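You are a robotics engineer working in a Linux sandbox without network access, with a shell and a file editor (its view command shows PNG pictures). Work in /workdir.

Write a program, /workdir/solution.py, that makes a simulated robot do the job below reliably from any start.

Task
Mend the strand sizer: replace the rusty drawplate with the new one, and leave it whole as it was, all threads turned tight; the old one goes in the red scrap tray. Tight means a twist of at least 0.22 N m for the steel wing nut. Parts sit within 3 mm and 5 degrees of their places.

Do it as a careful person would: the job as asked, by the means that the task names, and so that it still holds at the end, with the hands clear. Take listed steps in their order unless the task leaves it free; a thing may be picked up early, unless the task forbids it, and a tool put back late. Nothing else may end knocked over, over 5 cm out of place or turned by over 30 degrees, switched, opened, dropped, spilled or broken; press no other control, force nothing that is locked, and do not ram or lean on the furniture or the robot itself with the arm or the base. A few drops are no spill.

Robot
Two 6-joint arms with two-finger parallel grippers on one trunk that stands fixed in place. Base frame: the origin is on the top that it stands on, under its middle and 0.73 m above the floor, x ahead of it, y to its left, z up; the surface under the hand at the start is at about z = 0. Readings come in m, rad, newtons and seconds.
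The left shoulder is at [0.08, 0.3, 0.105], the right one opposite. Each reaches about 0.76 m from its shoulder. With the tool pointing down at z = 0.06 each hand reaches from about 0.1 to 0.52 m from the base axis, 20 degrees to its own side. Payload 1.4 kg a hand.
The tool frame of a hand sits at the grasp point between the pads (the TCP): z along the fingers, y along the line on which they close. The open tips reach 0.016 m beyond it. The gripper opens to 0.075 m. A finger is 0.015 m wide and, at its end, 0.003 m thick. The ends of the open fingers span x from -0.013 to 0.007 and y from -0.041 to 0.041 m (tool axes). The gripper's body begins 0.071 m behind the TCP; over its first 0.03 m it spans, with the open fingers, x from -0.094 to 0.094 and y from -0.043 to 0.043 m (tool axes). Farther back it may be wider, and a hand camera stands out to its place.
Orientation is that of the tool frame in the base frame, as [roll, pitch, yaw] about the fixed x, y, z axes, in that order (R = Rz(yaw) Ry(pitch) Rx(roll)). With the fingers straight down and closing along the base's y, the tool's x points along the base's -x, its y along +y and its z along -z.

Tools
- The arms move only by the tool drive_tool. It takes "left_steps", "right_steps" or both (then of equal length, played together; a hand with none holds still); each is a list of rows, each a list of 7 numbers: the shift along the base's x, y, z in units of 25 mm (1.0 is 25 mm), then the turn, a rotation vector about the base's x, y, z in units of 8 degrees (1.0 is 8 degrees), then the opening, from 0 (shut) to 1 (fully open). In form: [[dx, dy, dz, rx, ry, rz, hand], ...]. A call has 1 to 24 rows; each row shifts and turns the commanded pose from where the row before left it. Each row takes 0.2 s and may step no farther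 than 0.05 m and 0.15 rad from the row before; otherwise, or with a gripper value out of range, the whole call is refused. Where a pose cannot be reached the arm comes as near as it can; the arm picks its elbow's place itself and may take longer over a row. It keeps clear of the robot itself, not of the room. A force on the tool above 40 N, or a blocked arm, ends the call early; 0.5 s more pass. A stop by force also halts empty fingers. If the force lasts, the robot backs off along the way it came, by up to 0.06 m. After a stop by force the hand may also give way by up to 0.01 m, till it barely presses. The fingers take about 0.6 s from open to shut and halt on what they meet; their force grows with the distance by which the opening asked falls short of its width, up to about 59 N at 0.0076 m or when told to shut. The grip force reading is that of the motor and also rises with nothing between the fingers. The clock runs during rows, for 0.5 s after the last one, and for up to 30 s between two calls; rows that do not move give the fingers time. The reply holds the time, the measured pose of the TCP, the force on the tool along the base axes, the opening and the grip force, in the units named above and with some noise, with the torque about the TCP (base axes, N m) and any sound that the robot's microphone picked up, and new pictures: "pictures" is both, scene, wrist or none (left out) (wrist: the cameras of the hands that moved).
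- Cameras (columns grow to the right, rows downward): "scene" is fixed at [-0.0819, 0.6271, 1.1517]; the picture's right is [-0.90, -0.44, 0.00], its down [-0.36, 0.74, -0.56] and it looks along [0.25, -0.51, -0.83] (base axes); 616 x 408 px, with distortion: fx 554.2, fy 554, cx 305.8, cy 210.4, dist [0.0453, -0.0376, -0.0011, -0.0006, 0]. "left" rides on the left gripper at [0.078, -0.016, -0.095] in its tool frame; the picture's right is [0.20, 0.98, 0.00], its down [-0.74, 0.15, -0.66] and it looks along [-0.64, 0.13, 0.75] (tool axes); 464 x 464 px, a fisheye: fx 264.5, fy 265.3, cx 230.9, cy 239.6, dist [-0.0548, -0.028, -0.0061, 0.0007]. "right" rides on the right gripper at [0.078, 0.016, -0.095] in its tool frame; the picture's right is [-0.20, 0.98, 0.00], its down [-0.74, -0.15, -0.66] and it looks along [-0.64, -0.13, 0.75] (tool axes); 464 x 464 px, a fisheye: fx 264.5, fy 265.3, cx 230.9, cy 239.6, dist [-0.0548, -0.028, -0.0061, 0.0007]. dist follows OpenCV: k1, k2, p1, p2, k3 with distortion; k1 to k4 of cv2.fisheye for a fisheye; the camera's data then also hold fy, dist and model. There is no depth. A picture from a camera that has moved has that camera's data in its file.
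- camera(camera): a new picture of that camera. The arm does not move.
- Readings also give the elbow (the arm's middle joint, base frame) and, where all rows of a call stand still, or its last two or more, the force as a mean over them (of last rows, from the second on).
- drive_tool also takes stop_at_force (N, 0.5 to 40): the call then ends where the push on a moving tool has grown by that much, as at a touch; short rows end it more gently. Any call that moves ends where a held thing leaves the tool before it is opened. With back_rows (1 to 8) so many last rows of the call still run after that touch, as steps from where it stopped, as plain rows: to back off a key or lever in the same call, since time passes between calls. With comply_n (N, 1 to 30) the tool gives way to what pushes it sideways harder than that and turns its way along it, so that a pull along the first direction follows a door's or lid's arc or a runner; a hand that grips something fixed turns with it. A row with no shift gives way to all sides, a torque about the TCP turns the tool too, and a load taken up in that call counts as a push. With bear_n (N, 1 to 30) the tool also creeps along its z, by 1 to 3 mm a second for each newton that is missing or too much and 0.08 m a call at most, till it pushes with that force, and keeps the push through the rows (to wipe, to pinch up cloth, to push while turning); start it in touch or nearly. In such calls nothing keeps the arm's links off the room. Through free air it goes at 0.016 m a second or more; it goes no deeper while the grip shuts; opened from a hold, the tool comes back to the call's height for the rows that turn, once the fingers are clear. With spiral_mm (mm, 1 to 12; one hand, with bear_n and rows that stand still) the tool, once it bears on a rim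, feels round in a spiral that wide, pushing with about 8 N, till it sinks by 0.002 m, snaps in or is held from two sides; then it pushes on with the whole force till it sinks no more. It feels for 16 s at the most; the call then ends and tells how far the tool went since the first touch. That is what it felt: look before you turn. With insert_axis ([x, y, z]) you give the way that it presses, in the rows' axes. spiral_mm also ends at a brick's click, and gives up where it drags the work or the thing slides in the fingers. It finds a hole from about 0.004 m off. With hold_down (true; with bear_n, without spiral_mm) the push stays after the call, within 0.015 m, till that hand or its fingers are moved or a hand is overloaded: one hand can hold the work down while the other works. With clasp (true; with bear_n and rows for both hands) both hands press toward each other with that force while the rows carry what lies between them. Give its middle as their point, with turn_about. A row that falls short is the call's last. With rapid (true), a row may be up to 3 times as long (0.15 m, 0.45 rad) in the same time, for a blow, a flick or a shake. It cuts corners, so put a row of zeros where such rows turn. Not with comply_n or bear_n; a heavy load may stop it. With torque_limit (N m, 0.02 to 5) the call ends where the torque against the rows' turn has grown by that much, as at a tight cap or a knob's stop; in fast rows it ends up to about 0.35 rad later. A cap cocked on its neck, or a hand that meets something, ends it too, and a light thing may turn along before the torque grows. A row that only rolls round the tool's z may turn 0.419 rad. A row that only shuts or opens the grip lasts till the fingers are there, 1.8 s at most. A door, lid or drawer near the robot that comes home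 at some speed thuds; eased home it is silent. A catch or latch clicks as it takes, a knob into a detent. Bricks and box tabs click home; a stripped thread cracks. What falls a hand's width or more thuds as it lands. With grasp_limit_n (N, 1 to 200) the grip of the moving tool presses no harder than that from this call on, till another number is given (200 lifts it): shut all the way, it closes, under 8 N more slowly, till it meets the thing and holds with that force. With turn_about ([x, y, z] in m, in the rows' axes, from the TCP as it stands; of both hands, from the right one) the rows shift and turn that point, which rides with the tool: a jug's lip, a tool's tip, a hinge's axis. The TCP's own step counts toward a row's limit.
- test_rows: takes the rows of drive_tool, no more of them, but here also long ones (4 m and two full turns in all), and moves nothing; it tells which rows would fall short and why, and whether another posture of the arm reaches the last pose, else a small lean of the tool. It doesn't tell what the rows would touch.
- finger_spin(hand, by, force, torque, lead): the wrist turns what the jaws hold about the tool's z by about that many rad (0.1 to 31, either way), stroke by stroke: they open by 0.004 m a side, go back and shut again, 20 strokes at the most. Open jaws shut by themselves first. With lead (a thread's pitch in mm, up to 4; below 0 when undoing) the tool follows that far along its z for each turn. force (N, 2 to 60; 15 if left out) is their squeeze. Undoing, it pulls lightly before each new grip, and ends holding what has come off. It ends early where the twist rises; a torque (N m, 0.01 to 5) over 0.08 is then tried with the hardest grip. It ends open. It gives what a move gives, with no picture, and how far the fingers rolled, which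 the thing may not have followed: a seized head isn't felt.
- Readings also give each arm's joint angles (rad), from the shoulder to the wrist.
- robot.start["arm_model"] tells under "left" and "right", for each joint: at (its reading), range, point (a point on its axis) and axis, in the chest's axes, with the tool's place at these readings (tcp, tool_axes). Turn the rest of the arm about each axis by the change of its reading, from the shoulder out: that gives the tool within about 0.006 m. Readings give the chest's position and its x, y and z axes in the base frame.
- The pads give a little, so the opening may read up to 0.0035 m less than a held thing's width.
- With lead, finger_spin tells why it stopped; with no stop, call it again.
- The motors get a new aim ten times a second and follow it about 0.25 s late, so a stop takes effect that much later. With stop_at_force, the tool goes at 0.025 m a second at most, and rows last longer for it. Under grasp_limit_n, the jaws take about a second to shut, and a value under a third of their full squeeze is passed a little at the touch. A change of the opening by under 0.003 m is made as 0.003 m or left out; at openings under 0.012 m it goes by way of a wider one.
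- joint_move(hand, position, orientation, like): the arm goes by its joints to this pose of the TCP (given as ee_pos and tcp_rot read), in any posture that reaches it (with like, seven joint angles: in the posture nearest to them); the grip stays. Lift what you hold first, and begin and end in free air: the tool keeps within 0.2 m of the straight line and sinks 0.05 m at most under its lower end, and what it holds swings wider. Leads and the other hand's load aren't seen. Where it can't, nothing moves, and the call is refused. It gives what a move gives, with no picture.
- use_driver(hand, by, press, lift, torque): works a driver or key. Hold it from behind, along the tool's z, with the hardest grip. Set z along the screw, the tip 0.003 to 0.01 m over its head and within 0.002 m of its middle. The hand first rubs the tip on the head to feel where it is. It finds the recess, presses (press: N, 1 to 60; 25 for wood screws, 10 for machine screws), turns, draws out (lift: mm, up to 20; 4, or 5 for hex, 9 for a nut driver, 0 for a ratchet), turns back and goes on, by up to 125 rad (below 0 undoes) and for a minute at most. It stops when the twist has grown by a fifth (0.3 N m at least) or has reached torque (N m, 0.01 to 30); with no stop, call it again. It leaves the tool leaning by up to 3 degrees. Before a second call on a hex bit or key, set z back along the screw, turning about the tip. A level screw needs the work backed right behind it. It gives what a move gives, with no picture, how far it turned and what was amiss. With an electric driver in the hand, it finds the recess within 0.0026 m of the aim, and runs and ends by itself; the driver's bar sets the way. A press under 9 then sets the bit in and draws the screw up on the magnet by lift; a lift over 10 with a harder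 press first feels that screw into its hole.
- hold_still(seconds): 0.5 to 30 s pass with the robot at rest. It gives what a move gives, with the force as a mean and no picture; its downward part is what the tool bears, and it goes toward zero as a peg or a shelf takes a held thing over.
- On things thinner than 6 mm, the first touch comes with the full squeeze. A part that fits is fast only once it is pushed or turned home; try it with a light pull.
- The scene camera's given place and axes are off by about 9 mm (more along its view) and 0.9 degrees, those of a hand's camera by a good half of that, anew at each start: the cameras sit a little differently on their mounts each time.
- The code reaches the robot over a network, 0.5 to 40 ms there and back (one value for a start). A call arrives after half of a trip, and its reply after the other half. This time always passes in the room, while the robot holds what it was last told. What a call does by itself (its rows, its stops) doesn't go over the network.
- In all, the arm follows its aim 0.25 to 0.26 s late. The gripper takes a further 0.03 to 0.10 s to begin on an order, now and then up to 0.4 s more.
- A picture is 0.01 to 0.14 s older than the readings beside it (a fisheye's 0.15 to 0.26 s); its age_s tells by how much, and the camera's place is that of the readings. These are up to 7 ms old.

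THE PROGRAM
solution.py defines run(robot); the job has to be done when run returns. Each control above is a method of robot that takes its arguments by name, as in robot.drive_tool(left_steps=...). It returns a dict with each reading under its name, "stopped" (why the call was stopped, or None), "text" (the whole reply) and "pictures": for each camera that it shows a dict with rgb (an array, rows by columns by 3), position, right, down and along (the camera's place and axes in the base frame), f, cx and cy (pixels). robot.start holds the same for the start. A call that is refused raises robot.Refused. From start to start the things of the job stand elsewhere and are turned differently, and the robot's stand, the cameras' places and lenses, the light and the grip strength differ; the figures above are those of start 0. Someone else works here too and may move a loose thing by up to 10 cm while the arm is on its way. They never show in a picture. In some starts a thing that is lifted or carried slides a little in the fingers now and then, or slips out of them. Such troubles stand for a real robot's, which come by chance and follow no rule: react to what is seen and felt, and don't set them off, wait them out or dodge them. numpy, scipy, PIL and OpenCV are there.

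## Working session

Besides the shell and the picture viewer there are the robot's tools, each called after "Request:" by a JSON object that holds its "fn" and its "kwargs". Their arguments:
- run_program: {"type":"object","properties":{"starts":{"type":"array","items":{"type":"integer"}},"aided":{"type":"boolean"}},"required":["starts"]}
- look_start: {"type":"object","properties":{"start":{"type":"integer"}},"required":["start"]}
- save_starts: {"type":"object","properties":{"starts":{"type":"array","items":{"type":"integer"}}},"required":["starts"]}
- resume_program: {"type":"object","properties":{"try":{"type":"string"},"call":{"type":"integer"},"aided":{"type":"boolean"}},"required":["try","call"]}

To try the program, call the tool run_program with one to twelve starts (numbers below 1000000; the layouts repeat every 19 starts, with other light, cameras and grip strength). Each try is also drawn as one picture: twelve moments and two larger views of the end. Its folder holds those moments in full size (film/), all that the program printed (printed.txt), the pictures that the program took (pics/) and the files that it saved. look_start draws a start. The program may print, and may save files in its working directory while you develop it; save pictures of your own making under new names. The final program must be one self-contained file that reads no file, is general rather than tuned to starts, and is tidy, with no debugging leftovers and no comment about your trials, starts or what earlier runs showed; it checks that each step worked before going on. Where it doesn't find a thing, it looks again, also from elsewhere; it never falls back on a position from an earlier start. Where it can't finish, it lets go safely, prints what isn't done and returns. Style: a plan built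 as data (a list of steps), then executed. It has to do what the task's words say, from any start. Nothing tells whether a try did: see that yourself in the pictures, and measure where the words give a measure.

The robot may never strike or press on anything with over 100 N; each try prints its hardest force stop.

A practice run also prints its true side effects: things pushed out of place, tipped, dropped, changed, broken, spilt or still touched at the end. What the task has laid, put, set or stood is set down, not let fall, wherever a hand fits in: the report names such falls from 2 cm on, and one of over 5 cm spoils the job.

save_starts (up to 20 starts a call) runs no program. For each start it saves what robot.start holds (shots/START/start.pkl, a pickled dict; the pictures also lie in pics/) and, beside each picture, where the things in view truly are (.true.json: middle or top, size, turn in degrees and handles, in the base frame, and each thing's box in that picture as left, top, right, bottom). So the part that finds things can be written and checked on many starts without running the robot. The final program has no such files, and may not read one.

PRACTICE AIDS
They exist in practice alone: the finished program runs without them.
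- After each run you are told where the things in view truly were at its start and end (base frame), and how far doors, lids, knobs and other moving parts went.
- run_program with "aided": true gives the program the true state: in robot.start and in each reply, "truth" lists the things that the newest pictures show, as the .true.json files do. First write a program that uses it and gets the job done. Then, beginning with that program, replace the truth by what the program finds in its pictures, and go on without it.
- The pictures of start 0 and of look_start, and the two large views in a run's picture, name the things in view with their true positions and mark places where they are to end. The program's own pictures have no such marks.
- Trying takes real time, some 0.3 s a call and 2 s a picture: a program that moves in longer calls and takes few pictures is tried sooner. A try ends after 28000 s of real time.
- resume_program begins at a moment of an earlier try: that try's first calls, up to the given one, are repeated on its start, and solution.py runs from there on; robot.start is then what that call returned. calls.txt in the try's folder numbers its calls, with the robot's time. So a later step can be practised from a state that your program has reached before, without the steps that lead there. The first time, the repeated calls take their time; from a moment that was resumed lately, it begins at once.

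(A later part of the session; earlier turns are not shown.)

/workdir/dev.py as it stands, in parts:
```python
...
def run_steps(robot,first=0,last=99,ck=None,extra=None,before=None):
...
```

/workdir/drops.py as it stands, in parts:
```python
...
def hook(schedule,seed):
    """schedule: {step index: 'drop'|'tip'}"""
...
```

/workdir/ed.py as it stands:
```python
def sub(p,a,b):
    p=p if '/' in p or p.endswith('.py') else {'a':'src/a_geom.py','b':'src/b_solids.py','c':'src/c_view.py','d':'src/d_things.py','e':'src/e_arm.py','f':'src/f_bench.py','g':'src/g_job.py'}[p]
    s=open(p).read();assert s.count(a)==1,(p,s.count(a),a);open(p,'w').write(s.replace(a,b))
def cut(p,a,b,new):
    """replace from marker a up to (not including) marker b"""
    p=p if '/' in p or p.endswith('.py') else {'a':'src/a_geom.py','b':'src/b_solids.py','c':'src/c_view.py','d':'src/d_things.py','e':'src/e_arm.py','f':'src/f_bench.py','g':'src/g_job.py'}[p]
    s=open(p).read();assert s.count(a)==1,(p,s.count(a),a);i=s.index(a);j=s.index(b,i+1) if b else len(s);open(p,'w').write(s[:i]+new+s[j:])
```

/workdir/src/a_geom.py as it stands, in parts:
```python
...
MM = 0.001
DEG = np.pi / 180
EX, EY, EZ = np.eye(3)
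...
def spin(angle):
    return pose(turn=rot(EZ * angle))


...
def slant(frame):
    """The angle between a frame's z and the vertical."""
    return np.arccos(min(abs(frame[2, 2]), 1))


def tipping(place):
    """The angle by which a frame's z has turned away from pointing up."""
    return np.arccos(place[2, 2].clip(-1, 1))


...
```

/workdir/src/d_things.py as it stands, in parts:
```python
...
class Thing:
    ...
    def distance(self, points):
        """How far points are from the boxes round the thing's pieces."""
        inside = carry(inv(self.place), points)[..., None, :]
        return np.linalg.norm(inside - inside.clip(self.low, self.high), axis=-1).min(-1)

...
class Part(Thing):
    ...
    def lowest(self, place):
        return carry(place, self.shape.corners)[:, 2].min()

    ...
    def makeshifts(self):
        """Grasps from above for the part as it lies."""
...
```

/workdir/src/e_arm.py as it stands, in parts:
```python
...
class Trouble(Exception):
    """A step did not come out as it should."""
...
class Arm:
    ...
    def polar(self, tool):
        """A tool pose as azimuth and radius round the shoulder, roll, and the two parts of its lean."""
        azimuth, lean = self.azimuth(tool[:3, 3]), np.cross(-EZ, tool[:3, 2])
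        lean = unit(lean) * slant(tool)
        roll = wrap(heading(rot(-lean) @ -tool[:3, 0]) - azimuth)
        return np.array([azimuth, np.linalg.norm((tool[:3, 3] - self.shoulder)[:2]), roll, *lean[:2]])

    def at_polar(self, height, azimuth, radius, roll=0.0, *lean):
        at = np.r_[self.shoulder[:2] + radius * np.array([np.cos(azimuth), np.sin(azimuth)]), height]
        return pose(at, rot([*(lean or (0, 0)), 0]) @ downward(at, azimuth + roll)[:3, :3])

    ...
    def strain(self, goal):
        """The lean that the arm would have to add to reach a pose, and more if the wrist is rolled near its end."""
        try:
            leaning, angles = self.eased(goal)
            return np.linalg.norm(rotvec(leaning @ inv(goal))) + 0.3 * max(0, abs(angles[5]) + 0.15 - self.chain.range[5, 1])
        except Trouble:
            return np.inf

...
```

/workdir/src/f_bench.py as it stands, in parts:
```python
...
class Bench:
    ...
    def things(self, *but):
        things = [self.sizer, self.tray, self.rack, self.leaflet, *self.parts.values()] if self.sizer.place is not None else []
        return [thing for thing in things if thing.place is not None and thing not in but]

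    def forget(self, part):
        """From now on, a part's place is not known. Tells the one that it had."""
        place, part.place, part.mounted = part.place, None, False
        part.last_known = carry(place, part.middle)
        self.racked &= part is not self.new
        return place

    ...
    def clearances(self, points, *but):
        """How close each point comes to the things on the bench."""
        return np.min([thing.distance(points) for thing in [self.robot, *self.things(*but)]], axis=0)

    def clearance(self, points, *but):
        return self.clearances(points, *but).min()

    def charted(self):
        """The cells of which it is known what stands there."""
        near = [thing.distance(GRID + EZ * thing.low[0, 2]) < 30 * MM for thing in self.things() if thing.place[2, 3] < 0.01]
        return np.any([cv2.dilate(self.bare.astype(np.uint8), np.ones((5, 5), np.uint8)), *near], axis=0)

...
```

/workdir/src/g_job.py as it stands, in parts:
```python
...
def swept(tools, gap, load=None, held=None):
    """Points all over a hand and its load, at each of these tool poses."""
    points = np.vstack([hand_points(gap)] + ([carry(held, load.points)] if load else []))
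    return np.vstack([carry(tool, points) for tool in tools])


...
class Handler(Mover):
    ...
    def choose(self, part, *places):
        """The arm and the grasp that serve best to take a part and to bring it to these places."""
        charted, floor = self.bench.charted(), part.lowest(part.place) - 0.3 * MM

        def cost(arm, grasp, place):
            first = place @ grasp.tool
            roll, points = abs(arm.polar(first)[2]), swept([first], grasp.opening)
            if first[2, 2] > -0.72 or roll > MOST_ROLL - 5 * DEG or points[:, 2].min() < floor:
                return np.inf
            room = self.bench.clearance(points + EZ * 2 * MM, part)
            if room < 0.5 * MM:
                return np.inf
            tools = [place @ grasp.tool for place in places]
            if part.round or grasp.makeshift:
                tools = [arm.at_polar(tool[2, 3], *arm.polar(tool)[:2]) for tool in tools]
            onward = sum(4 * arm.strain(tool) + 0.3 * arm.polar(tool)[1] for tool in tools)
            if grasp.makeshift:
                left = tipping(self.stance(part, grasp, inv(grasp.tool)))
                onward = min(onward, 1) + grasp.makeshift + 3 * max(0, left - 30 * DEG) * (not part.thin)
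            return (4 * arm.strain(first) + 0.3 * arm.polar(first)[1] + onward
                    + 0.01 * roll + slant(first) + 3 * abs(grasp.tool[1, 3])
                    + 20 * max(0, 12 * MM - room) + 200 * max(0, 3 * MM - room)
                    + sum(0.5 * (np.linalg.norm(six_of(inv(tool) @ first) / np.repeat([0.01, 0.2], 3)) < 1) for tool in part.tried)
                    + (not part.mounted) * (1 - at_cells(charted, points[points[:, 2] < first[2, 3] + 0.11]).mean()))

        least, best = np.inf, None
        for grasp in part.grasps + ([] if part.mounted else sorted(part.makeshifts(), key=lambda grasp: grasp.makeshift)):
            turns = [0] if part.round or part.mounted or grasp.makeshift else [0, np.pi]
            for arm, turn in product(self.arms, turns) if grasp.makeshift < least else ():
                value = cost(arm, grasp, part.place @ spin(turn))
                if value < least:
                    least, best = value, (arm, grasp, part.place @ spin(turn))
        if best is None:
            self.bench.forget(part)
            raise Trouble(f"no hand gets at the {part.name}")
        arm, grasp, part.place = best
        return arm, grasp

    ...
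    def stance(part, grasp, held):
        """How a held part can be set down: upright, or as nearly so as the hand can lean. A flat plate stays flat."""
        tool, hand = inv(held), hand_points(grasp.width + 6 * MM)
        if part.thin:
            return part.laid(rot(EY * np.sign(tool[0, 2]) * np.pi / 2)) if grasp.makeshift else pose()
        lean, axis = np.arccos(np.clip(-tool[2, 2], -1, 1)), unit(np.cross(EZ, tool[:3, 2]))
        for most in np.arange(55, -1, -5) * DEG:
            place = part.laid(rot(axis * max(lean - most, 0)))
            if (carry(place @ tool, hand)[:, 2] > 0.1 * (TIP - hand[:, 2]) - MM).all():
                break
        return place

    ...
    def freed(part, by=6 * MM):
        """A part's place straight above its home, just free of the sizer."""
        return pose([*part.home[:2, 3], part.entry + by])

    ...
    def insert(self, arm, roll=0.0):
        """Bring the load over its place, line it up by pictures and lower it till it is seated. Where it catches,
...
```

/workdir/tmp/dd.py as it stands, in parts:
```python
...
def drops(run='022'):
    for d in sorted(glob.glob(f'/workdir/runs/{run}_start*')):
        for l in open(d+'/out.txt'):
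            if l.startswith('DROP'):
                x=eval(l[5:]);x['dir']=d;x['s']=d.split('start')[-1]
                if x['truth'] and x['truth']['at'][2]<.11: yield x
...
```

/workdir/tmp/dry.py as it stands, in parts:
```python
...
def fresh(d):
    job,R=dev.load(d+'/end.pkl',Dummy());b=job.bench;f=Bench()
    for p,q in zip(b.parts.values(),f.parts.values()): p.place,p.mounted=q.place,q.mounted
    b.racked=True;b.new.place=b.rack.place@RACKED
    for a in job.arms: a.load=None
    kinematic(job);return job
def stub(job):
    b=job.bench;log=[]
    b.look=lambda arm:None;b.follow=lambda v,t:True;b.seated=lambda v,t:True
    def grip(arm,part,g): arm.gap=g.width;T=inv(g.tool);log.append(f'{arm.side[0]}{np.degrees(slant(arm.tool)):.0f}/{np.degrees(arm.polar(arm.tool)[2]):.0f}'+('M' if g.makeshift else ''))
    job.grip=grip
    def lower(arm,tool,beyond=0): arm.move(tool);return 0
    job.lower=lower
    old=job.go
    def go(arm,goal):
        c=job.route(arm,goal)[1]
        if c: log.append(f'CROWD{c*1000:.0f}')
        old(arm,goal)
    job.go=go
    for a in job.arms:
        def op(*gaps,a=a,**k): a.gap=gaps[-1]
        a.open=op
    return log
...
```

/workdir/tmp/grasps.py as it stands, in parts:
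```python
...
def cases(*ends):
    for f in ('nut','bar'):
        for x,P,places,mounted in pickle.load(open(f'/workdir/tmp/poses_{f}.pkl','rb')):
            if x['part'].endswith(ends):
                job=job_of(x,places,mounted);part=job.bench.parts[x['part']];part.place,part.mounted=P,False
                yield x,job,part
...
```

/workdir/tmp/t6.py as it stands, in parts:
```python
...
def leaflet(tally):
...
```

```bash
cd /workdir && export OMP_NUM_THREADS=1 OPENBLAS_NUM_THREADS=1 && sed -i 's/b.seated=lambda v,t:True/b.seated=lambda *a:True/' tmp/dry.py && (timeout 400 python3 tmp/grasps.py nut lar > tmp/o1.txt 2>&1 & timeout 400 python3 tmp/grasps.py bar ate > tmp/o2.txt 2>&1; wait); cat tmp/o1.txt tmp/o2.txt | cut -c1-220
```

```text
57 right w [ -58. -122.   11.] tilt 0 right w 49/70 ms 2.90 lean 30 roll -33 strain 0 rows 11 top 59 clear 14 -> [-110.  -70.    0.] tilt 0 lean 30 roll -14 r 0.20 3.1s
57 left wi [67. 81. 12.] tilt 0 left w 19/40 ms 0.00 lean 0 roll 12 strain 0 0.4s
57 left co [-98.  74.  11.] tilt 90 left w 14/35 ms 2.00 lean 0 roll -19 strain 0 rows 32 top 161 clear 13 -> [179. 316.   6.] tilt 35 lean 55 roll -9 r 0.33 11.4s
57 right c [-83. -69.   7.] tilt 0 right w 21/42 ms 0.00 lean 0 roll 53 strain 0 0.5s
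58 right w [-57. -64.  12.] tilt 0 right w 49/70 ms 2.75 lean 15 roll 117 strain 0 rows 25 top 149 clear 10 -> [110. -60.   0.] tilt 0 lean 15 roll 54 r 0.34 3.1s
58 left wi [93.  5.  9.] tilt 90 left w 11/32 ms 2.00 lean 0 roll -20 strain 0 rows 26 top 63 clear 11 -> [150. 373.   5.] tilt 35 lean 55 roll -5 r 0.33 8.5s
58 left co [134.  46.  11.] tilt 90 left w 14/35 ms 2.00 lean 0 roll -91 strain 0 rows 27 top 53 clear 16 -> [168. 256.   6.] tilt 35 lean 55 roll -16 r 0.36 5.8s
58 right c [-168. -115.    7.] tilt 0 right w 21/42 ms 0.00 lean 0 roll 60 strain 0 0.6s
59 right w [-44. -68.  33.] tilt 0 left w 49/70 ms 2.60 lean 0 roll -100 strain 0 rows 12 top 72 clear 16 -> [-110.  -80.    0.] tilt 0 lean 0 roll -18 r 0.34 1.9s
59 left wi [-101.   66.   11.] tilt 0 left w 19/40 ms 0.00 lean 0 roll -62 strain 0 0.4s
59 left co [-78.  26.   7.] tilt 0 left w 21/42 ms 0.00 lean 0 roll -62 strain 0 0.5s
59 right c [-99. -71.   7.] tilt 0 right w 21/42 ms 0.00 lean 0 roll 22 strain 0 0.5s
60 right w [-100.  -70.   10.] tilt 90 right w 11/32 ms 2.15 lean 15 roll 20 strain 0 rows 37 top 177 clear 12 -> [ 185. -326.    5.] tilt 35 lean 55 roll 66 r 0.35 16.3s
60 left wi [-129.   -4.    8.] tilt 121 right w 11/32 ms 2.50 lean 42 roll 46 strain 0 rows 32 top 164 clear 14 -> [  92. -216.    5.] tilt 35 lean 55 roll 7 r 0.26 9.7s
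60 left co [-61.  67.   7.] tilt 0 left w 21/42 ms 0.00 lean 0 roll -110 strain 0 0.4s
60 right c [-62. -65.   7.] tilt 0 right w 21/42 ms 0.00 lean 0 roll 117 strain 0 0.4s
61 right w [-67. -68.  11.] tilt 0 right w 49/70 ms 2.75 lean 15 roll 131 strain 1 rows 7 top 53 clear 19 -> [-100.  -90.    0.] tilt 0 lean 15 roll 87 r 0.25 1.8s
61 left wi [-77.  -5.   8.] tilt 121 left w 11/32 ms 2.15 lean 34 roll 20 strain 0 rows 32 top 152 clear 10 -> [140. 267.   5.] tilt 35 lean 55 roll 2 r 0.36 9.9s
61 left co [  0.  74. 103.] tilt 0 left w 21/42 ms 0.00 lean 0 roll -46 strain 0 0.7s
61 right c [-38. -70.  29.] tilt 0 left w 21/42 ms 0.00 lean 0 roll -87 strain 0 0.3s
63 right w [-74. -66.  11.] tilt 0 right w 19/40 ms 0.00 lean 0 roll 34 strain 0 0.4s
63 left wi [-109.  172.   11.] tilt 0 left w 19/40 ms 0.00 lean 0 roll -55 strain 0 0.4s
63 right c [  6. -44. 103.] tilt 0 right w 21/42 ms 0.00 lean 0 roll 7 strain 0 0.5s
64 right w [-65. -57.  11.] tilt 0 right w 49/70 ms 2.75 lean 15 roll 133 strain 0 rows 7 top 53 clear 16 -> [-90. -50.   0.] tilt 0 lean 15 roll 87 r 0.18 1.5s
64 left wi [-100.   69.   12.] tilt 0 right w 19/40 ms 0.00 lean 0 roll -15 strain 0 0.4s
64 left co [-38.  70.  29.] tilt 0 right w 21/42 ms 0.00 lean 0 roll 86 strain 0 0.4s
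64 right c [-100.  -39.    7.] tilt 0 right w 21/42 ms 0.00 lean 0 roll 24 strain 0 0.6s
65 left wi [ -77. -132.    9.] tilt 91 left w 11/32 ms 2.15 lean 15 roll -12 strain 0 rows 44 top 153 clear 12 -> [117. 346.   5.] tilt 35 lean 55 roll 27 r 0.32 32.0s
65 left co [-117.   54.    7.] tilt 0 left w 21/42 ms 0.00 lean 0 roll -17 strain 0 0.5s
65 right c [-169.  -90.   11.] tilt 90 right w 14/35 ms 2.00 lean 0 roll 31 strain 0 rows 26 top 113 clear 10 -> [  70. -256.    6.] tilt 35 lean 55 roll -3 r 0.29 9.5s
68 right w [  76. -167.    9.] tilt 90 right w 11/32 ms 2.00 lean 0 roll 41 strain 0 rows 29 top 51 clear 10 -> [ -43. -380.    5.] tilt 35 lean 55 roll -15 r 0.24 10.7s
68 left wi [ 74. 106.  11.] tilt 0 right w 19/40 ms 0.00 lean 0 roll 26 strain 0 0.4s
68 right c [  96. -116.    7.] tilt 0 right w 21/42 ms 0.00 lean 0 roll -101 strain 0 0.5s
69 right w [-84. -65.  12.] tilt 0 left w 19/40 ms 0.00 lean 0 roll -24 strain 0 0.4s
69 left wi [-96.  35.  10.] tilt 90 left w 11/32 ms 2.15 lean 15 roll 46 strain 0 rows 26 top 87 clear 9 -> [130. 157.   5.] tilt 35 lean 55 roll 35 r 0.33 6.6s
69 left co [-71.  66.   7.] tilt 0 left w 21/42 ms 0.00 lean 0 roll -106 strain 0 0.4s
69 right c [-90. -95.   7.] tilt 0 right w 21/42 ms 0.00 lean 0 roll 23 strain 0 0.5s
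70 right w [135.  -2.   8.] tilt 121 TROUBLE no hand gets at the right wing nut 0.5s
70 left wi [-96. 151.   9.] tilt 90 left w 11/32 ms 2.00 lean 0 roll 26 strain 0 rows 24 top 81 clear 12 -> [151. 246.   5.] tilt 35 lean 55 roll 19 r 0.36 4.8s
70 left co [-84.  44.   7.] tilt 0 right w 21/42 ms 0.00 lean 0 roll 21 strain 0 0.4s
70 right c [ 79. -65.  11.] tilt 90 right w 14/35 ms 2.00 lean 0 roll 66 strain 0 rows 26 top 53 clear 18 -> [-108. -446.    6.] tilt 35 lean 55 roll 48 r 0.28 16.0s
74 right w [-106.  -13.    9.] tilt 89 right w 11/32 ms 2.00 lean 1 roll 113 strain 0 rows 17 top 57 clear 15 -> [-95. -84.   5.] tilt 35 lean 55 roll 62 r 0.25 2.2s
74 left wi [121. -30.   9.] tilt 89 left w 11/32 ms 2.00 lean 1 roll 7 strain 0 rows 28 top 147 clear 14 -> [-85. 104.   5.] tilt 35 lean 55 roll -67 r 0.22 4.1s
74 left co [  0.  73. 103.] tilt 0 left w 21/42 ms 0.00 lean 0 roll -45 strain 0 0.6s
74 right c [ 110. -154.   11.] tilt 90 right w 14/35 ms 2.00 lean 0 roll 104 strain 0 rows 25 top 155 clear 10 -> [-84. -82.   6.] tilt 35 lean 55 roll 61 r 0.26 3.5s
57 clamp b [-96.   4.  28.] tilt 88 right w 16/37 ms 2.60 lean 2 roll 27 strain 0 rows 38 top 166 clear 11 -> [ 137. -406.   16.] tilt 35 lean 55 roll 62 r 0.33 16.5s
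57 new pla [ -32. -267.   13.] tilt 71 right w 55/64 ms 5.18 lean 24 roll 71 strain 0 0.6s
59 clamp b [-105.    1.   15.] tilt 6 left w 34/55 ms 0.00 lean 6 roll -24 strain 0 0.9s
59 rusty p [ -3. 270.   4.] tilt 90 left w 55/75 ms 2.90 lean 0 roll 83 strain 0 0.6s
59 new pla [ -70. -147.    6.] tilt 88 right w 55/75 ms 2.60 lean 2 roll -109 strain 0 0.5s
60 clamp b [-102.    4.   18.] tilt 6 right w 34/55 ms 0.00 lean 1 roll 19 strain 0 0.7s
60 new pla [-81.  -7.  29.] tilt 94 right w 55/75 ms 2.90 lean 4 roll 105 strain 0 0.4s
61 new pla [  -3. -244.    9.] tilt 0 TROUBLE no hand gets at the new plate 0.4s
63 clamp b [-102.   -1.    9.] tilt 0 right w 34/55 ms 0.00 lean 0 roll 12 strain 0 0.6s
64 clamp b [-125.   58.    8.] tilt 0 right w 34/55 ms 0.00 lean 0 roll 148 strain inf 1.1s
68 clamp b [-179.  -29.    7.] tilt 4 right w 34/55 ms 0.00 lean 4 roll 68 strain 0 1.2s
68 rusty p [ 36. 281.   4.] tilt 91 left w 55/64 ms 3.83 lean 1 roll -64 strain 0 0.8s
68 new pla [   3. -179.   19.] tilt 105 TROUBLE no hand gets at the new plate 0.9s
69 clamp b [-82.  44.  23.] tilt 9 right w 34/55 ms 0.00 lean 9 roll 27 strain 0 0.6s
70 clamp b [-136.   81.   17.] tilt 90 right w 16/25 ms 3.08 lean 0 roll 13 strain 0 TROUBLE there is no bare place for the clamp bar 6.5s
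70 rusty p [-40. -16.  51.] tilt 0 right w 3/24 ms 0.00 lean 0 roll 44 strain 0 1.4s
70 new pla [   1. -157.   25.] tilt 87 right w 55/75 ms 2.90 lean 3 roll 88 strain 0 0.4s
74 clamp b [-110.    0.   23.] tilt 10 right w 34/55 ms 0.00 lean 0 roll 20 strain 0 0.7s
74 rusty p [-75. 159.   1.] tilt 94 left w 55/75 ms 2.90 lean 4 roll -54 strain 0 0.5s
74 new pla [  62. -153.    6.] tilt 92 left w 55/64 ms 2.48 lean 2 roll -64 strain 6 1.0s
```

```bash
cd /workdir && export OMP_NUM_THREADS=1 OPENBLAS_NUM_THREADS=1 && python3 - <<'E'
from ed import *
sub('g','for most in np.arange(55, -1, -5) * DEG:','for most in np.arange(55 if part.round else 42, -1, -5) * DEG:')
E
cat > tmp/t.py <<'E'
from grasps import *
for x,job,part in cases('nut'):
    if x['s']!=70 or tipping(part.place)<2: continue
    print(job.bench.leaflet.place, part.place)
    floor=part.lowest(part.place)-.3*MM
    for g in sorted(part.makeshifts(),key=lambda g:g.makeshift)[:40]:
        T=part.place@g.tool;pts=swept([T],g.opening)
        print(f'{g.width*1000:.0f}/{g.opening*1000:.0f} {g.makeshift:.2f} lean {np.degrees(slant(T)):.0f} roll',[int(np.degrees(a.polar(T)[2])) for a in job.arms],f'floor {(pts[:,2].min()-floor)*1000:.1f}',{t.name[:4]:round(t.distance(pts).min()*1000) for t in job.bench.things(part) if t.distance(pts).min()<.01},[round(a.strain(T),2) for a in job.arms])
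E
cd tmp && timeout 100 python3 t.py
```

```text
(no output)
```

```bash
cd /workdir/tmp && export OMP_NUM_THREADS=1 OPENBLAS_NUM_THREADS=1 && sed -i "s/if x\['s'\]!=70 or/if int(x['s'])!=70 or/" t.py && timeout 100 python3 t.py
```

```text
[[ 0.98 -0.21  0.    0.27]
 [ 0.21  0.98  0.   -0.08]
 [ 0.    0.    1.    0.  ]
 [ 0.    0.    0.    1.  ]] [[ 0.9  -0.23 -0.38  0.14]
 [-0.44 -0.46 -0.77  0.01]
 [-0.    0.86 -0.51  0.01]
 [ 0.    0.    0.    1.  ]]
11/32 2.00 lean 31 roll [29, -53] floor 2.1 {'leaf': 0, 'clam': 4} [inf, np.float64(0.0)]
11/32 2.00 lean 31 roll [-150, 126] floor 2.1 {'size': 5, 'leaf': 0, 'righ': 2, 'clam': 0, 'rust': 8} [inf, inf]
11/32 2.15 lean 34 roll [25, -58] floor 0.9 {'leaf': 1, 'clam': 0, 'rust': 6} [np.float64(0.42), np.float64(0.0)]
11/32 2.15 lean 34 roll [-146, 130] floor 0.9 {'leaf': 0} [inf, inf]
11/32 2.20 lean 31 roll [29, -53] floor 2.6 {'leaf': 0, 'clam': 4} [inf, np.float64(0.0)]
11/32 2.20 lean 31 roll [-150, 126] floor 2.6 {'size': 5, 'leaf': 0, 'righ': 2, 'clam': 0, 'rust': 8} [inf, inf]
11/32 2.30 lean 42 roll [21, -63] floor -0.3 {'size': 4, 'leaf': 3, 'righ': 3, 'clam': 0, 'rust': 0} [np.float64(0.1), np.float64(0.0)]
11/32 2.30 lean 42 roll [-142, 135] floor -0.3 {'leaf': 0} [inf, inf]
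11/32 2.35 lean 34 roll [33, -49] floor 1.1 {'leaf': 0} [inf, np.float64(0.0)]
11/32 2.35 lean 34 roll [25, -58] floor 1.4 {'leaf': 1, 'clam': 0, 'rust': 5} [np.float64(0.42), np.float64(0.0)]
11/32 2.35 lean 34 roll [-146, 130] floor 1.4 {'leaf': 0} [inf, inf]
11/32 2.35 lean 34 roll [-154, 121] floor 1.1 {'size': 0, 'leaf': 3, 'righ': 6, 'clam': 0, 'rust': 3} [inf, np.float64(0.03)]
11/32 2.40 lean 31 roll [29, -53] floor 3.2 {'leaf': 0, 'clam': 4} [inf, np.float64(0.0)]
11/32 2.40 lean 31 roll [-150, 126] floor 3.2 {'size': 6, 'leaf': 0, 'righ': 2, 'clam': 0, 'rust': 9} [inf, inf]
11/20 2.48 lean 31 roll [29, -53] floor 5.2 {'leaf': 0, 'clam': 4} [inf, np.float64(0.0)]
11/20 2.48 lean 31 roll [-150, 126] floor 5.2 {'size': 5, 'leaf': 0, 'righ': 2, 'clam': 0, 'rust': 8} [inf, inf]
11/32 2.50 lean 42 roll [21, -63] floor 0.2 {'size': 5, 'leaf': 3, 'righ': 3, 'clam': 0, 'rust': 0} [np.float64(0.1), np.float64(0.0)]
11/32 2.50 lean 42 roll [-142, 135] floor 0.2 {'leaf': 0} [inf, inf]
11/32 2.55 lean 34 roll [33, -49] floor 1.7 {'leaf': 0} [inf, np.float64(0.0)]
11/32 2.55 lean 34 roll [26, -58] floor 2.0 {'leaf': 2, 'clam': 0, 'rust': 5} [np.float64(0.42), np.float64(0.0)]
11/32 2.55 lean 34 roll [-146, 130] floor 2.0 {'leaf': 0} [inf, inf]
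11/32 2.55 lean 34 roll [-153, 121] floor 1.7 {'size': 0, 'leaf': 3, 'righ': 6, 'clam': 0, 'rust': 3} [inf, np.float64(0.03)]
11/32 2.60 lean 31 roll [30, -53] floor 3.8 {'leaf': 0, 'clam': 3} [inf, np.float64(0.0)]
11/32 2.60 lean 31 roll [-149, 126] floor 3.8 {'size': 7, 'leaf': 0, 'righ': 2, 'clam': 0, 'rust': 9} [inf, inf]
49/70 2.60 lean 0 roll [120, 36] floor -2.1 {'leaf': 0} [np.float64(0.03), np.float64(0.0)]
49/70 2.60 lean 0 roll [-59, -143] floor -2.1 {'leaf': 0} [np.float64(0.21), inf]
11/20 2.63 lean 34 roll [25, -58] floor 4.0 {'leaf': 2, 'clam': 0, 'rust': 6} [np.float64(0.42), np.float64(0.0)]
11/20 2.63 lean 34 roll [-146, 130] floor 4.0 {'leaf': 0} [inf, inf]
11/20 2.68 lean 31 roll [29, -53] floor 5.7 {'leaf': 0, 'clam': 4} [inf, np.float64(0.0)]
11/20 2.68 lean 31 roll [-150, 126] floor 5.7 {'size': 5, 'leaf': 0, 'righ': 2, 'clam': 0, 'rust': 8} [inf, inf]
11/32 2.70 lean 42 roll [21, -63] floor 0.7 {'size': 5, 'leaf': 3, 'righ': 4, 'clam': 0, 'rust': 0} [np.float64(0.1), np.float64(0.0)]
11/32 2.70 lean 42 roll [-142, 135] floor 0.7 {'leaf': 0} [inf, inf]
11/32 2.75 lean 34 roll [33, -49] floor 2.2 {'leaf': 0} [inf, np.float64(0.0)]
11/32 2.75 lean 34 roll [26, -58] floor 2.5 {'leaf': 2, 'clam': 0, 'rust': 5} [np.float64(0.42), np.float64(0.0)]
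11/32 2.75 lean 34 roll [-146, 130] floor 2.5 {'leaf': 0} [inf, inf]
11/32 2.75 lean 34 roll [-153, 121] floor 2.2 {'size': 0, 'leaf': 3, 'righ': 5, 'clam': 0, 'rust': 3} [inf, np.float64(0.03)]
49/70 2.75 lean 15 roll [119, 36] floor -3.6 {'leaf': 0} [np.float64(0.01), np.float64(0.0)]
49/70 2.75 lean 15 roll [120, 36] floor -3.2 {'leaf': 0} [inf, np.float64(0.0)]
49/70 2.75 lean 15 roll [-60, -143] floor -3.2 {'leaf': 0} [np.float64(0.1), inf]
49/70 2.75 lean 15 roll [-59, -143] floor -3.6 {'leaf': 0} [np.float64(0.42), inf]
```

```bash
cd /workdir && export OMP_NUM_THREADS=1 OPENBLAS_NUM_THREADS=1 && python3 - <<'E'
from ed import *
sub('g','''            room = self.bench.clearance(points + EZ * 2 * MM, part)
            if room < 0.5 * MM:
                return np.inf
''','''            room = self.bench.clearance(points + EZ * 2 * MM, part, leaflet)
            paper = leaflet.distance(points) if leaflet.place is not None else np.ones(1)
            if room < 0.5 * MM or (paper == 0).mean() > 0.1:
                return np.inf
            room = min(room, paper.min())
''')
sub('g','''                    + 20 * max(0, 12 * MM - room) + 200 * max(0, 3 * MM - room)
''','''                    + 20 * max(0, 12 * MM - room) + 200 * max(0, 3 * MM - room) + 30 * (paper == 0).mean()
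''')
sub('g','''        charted, floor = self.bench.charted(), part.lowest(part.place) - 0.3 * MM
''','''        charted, floor, leaflet = self.bench.charted(), part.lowest(part.place) - 0.3 * MM, self.bench.leaflet
''')
E
(timeout 500 python3 tmp/dry.py 0 > tmp/o1.txt 2>&1 & timeout 500 python3 tmp/grasps.py bar nut > tmp/o2.txt 2>&1; wait); cat tmp/o1.txt | cut -c1-330; grep '^70\|clamp' tmp/o2.txt | cut -c1-220
```

```text
57 [221. -28.] r0/8 [100 -70] | l0/-63 [100  70] | l0/-30 [-90 170] | r0/41 [  80 -160] | r0/32 [-100  -10] | l0/-24 | r0/86 | r0/14 | r0/37 | l0/-20 | l0/-13 | r0/24 | 26s
59 [295.  64.] r0/5 [ 100 -120] | l0/-85 [100  70] | l0/-52 [130 170] | r0/37 [ -80 -170] | l0/-42 [-110   10] | l0/-42 | r5/66 | l0/-25 | r0/36 | l0/12 | l0/-62 | r0/23 | 30s
61 [276.   2.] r0/9 [-100 -170] | l0/-79 [110 110] | l0/-46 [-100  170] | r0/42 [  80 -180] | l5/-37 [-100    0] | l0/-39 | r0/74 | l5/-23 | r0/-54 | l0/14 | l0/88 | r0/-51 | 29s
64 [239. -98.] r0/19 [100 -10] | r0/-1 [100  80] | r0/32 [-150  190] | r0/52 [  80 -190] | r0/40 [-100   30] | l10/-25 | r0/-77 | r0/17 | r0/-4 | r0/3 | r0/43 | r0/54 | 28s
68 [ 177. -147.] TROUBLE take_off right wing nut no hand gets at the right wing nut0s
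70 [ 223. -133.] r0/30 [100 -70] | r0/2 [-90 230] | r0/35 [  80 -170] | r0/62 [  80 -260] | r0/46 [-100   70] | r0/49 | r0/-62 | r0/16 | r0/-8 | r0/2 | r0/71 | r0/71 | 37s
70 right w [135.  -2.   8.] tilt 121 right w 11/32 ms 2.00 lean 31 roll -54 strain 0 rows 40 top 165 clear 0 -> [-105. -445.    5.] tilt 35 lean 55 roll 32 r 0.29 23.4s
70 left wi [-96. 151.   9.] tilt 90 left w 11/32 ms 2.00 lean 0 roll 26 strain 0 rows 24 top 81 clear 12 -> [151. 246.   5.] tilt 35 lean 55 roll 19 r 0.36 4.8s
57 clamp b [-96.   4.  28.] tilt 88 right w 16/37 ms 2.60 lean 2 roll 27 strain 0 rows 32 top 166 clear 14 -> [ 106. -335.   21.] tilt 48 lean 42 roll 52 r 0.28 8.7s
59 clamp b [-105.    1.   15.] tilt 6 left w 34/55 ms 0.00 lean 6 roll -24 strain 0 0.7s
60 clamp b [-102.    4.   18.] tilt 6 right w 34/55 ms 0.00 lean 1 roll 19 strain 0 0.6s
63 clamp b [-102.   -1.    9.] tilt 0 right w 34/55 ms 0.00 lean 0 roll 12 strain 0 0.6s
64 clamp b [-125.   58.    8.] tilt 0 right w 34/55 ms 0.00 lean 0 roll 148 strain inf 1.0s
68 clamp b [-179.  -29.    7.] tilt 4 right w 34/55 ms 0.00 lean 4 roll 68 strain 0 1.1s
69 clamp b [-82.  44.  23.] tilt 9 right w 34/55 ms 0.00 lean 9 roll 27 strain 0 0.6s
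70 clamp b [-136.   81.   17.] tilt 90 right w 16/25 ms 3.08 lean 0 roll 13 strain 0 rows 43 top 168 clear 4 -> [ 107. -385.   13.] tilt 48 lean 42 roll 69 r 0.35 26.3s
74 clamp b [-110.    0.   23.] tilt 10 right w 34/55 ms 0.00 lean 0 roll 20 strain 0 0.7s
```

```bash
cd /workdir/tmp && export OMP_NUM_THREADS=1 OPENBLAS_NUM_THREADS=1 && cat > t.py <<'E'
from dry import *
job=fresh('/workdir/runs/022_start68');part=job.bench.parts['right wing nut'];part.place=part.seat@spin(1.)
print(job.bench.leaflet.place,job.bench.robot.place)
for g in part.grasps:
    T=part.place@g.tool;pts=swept([T],g.opening)
    print([int(np.degrees(a.polar(T)[2])) for a in job.arms],{t.name[:4]:round(t.distance(pts).min()*1000) for t in [job.bench.robot]+job.bench.things(part) if t.distance(pts).min()<.02},[round(a.strain(T),2) for a in job.arms],[a.strain(a.at_polar(.15,*a.polar(T)[:2])) for a in job.arms],[a.polar(T)[1] for a in job.arms])
E
timeout 100 python3 t.py
```

```text
[[ 0.99 -0.16  0.    0.25]
 [ 0.16  0.99  0.   -0.13]
 [ 0.    0.    1.    0.  ]
 [ 0.    0.    0.    1.  ]] [[ 1.    0.01  0.   -0.18]
 [-0.01  1.    0.    0.15]
 [ 0.    0.    1.    0.  ]
 [ 0.    0.    0.    1.  ]]
[134, 20] {'robo': 0, 'size': 15, 'righ': 13} [inf, np.float64(0.0)] [inf, np.float64(0.0)] [np.float64(0.5115672533525757), np.float64(0.13675370764082515)]
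[-45, -159] {'robo': 0, 'size': 15, 'righ': 13} [np.float64(0.42), inf] [inf, np.float64(0.0)] [np.float64(0.5115672533525757), np.float64(0.13675370764082515)]
```

```bash
cd /workdir && export OMP_NUM_THREADS=1 OPENBLAS_NUM_THREADS=1 && python3 - <<'E'
from ed import *
sub('g','''            room = self.bench.clearance(points + EZ * 2 * MM, part, leaflet)
            paper = leaflet.distance(points) if leaflet.place is not None else np.ones(1)
            if room < 0.5 * MM or (paper == 0).mean() > 0.1:
                return np.inf
            room = min(room, paper.min())
''','''            room, loose = bench.clearance(points + EZ * 2 * MM, part, *rough), np.min([thing.distance(points) for thing in rough], 0)
            if room < 0.5 * MM or (loose == 0).mean() > 0.1:
                return np.inf
            room = min(room, loose.min())
''')
sub('g','30 * (paper == 0).mean()','30 * (loose == 0).mean()')
sub('g','''        charted, floor, leaflet = self.bench.charted(), part.lowest(part.place) - 0.3 * MM, self.bench.leaflet
''','''        bench, charted, floor = self.bench, self.bench.charted(), part.lowest(part.place) - 0.3 * MM
        # These two are modelled too large, so a slight overlap with them is only a drawback.
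        rough = [thing for thing in (bench.robot, bench.leaflet) if thing.place is not None]
''')
sub('g','''            self.bench.forget(part)
            raise Trouble(f"no hand gets at the {part.name}")''','''            bench.forget(part)
            raise Trouble(f"no hand gets at the {part.name}")''')
sub('f','for thing in [self.robot, *self.things(*but)]], axis=0)','for thing in [self.robot, *self.things()] if thing not in but], axis=0)')
E
cat > solution.py <<'E'
import sys,os; sys.path.insert(0,'/workdir')
import dev, drops
S={88:{1:'tip',3:'tip',6:'drop'},89:{2:'tip',4:'tip',8:'drop'},90:{1:'drop',5:'tip',9:'drop'},91:{3:'tip',5:'drop',11:'drop'},
   92:{1:'tip',4:'drop',6:'drop'},93:{2:'drop',3:'drop',5:'tip'},94:{2:'tip',4:'tip',12:'drop'},95:{1:'tip',6:'drop',10:'drop'},96:{3:'tip',5:'drop',8:'drop'},
   97:{1:'tip',2:'tip',5:'tip'},98:{3:'tip',4:'tip',5:'tip'},99:{2:'tip',8:'drop',12:'drop'}}
def run(robot):
    s=int(os.getcwd().split('start')[-1])
    dev.run_steps(robot,0,99,before=drops.hook(S[s],s) if S.get(s) else None)
E
timeout 200 python3 - <<'E'
import sys;sys.path.insert(0,'/workdir/tmp');sys.argv=['x','0']
from dry import *
job=fresh('/workdir/runs/022_start68');part=job.bench.parts['right wing nut'];part.place=part.seat@spin(1.)
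print(job.choose(part,job.freed(part))[0].side)
import drops
E
rm -rf tmp/src_024; cp -r src tmp/src_024
```

```text
right
```

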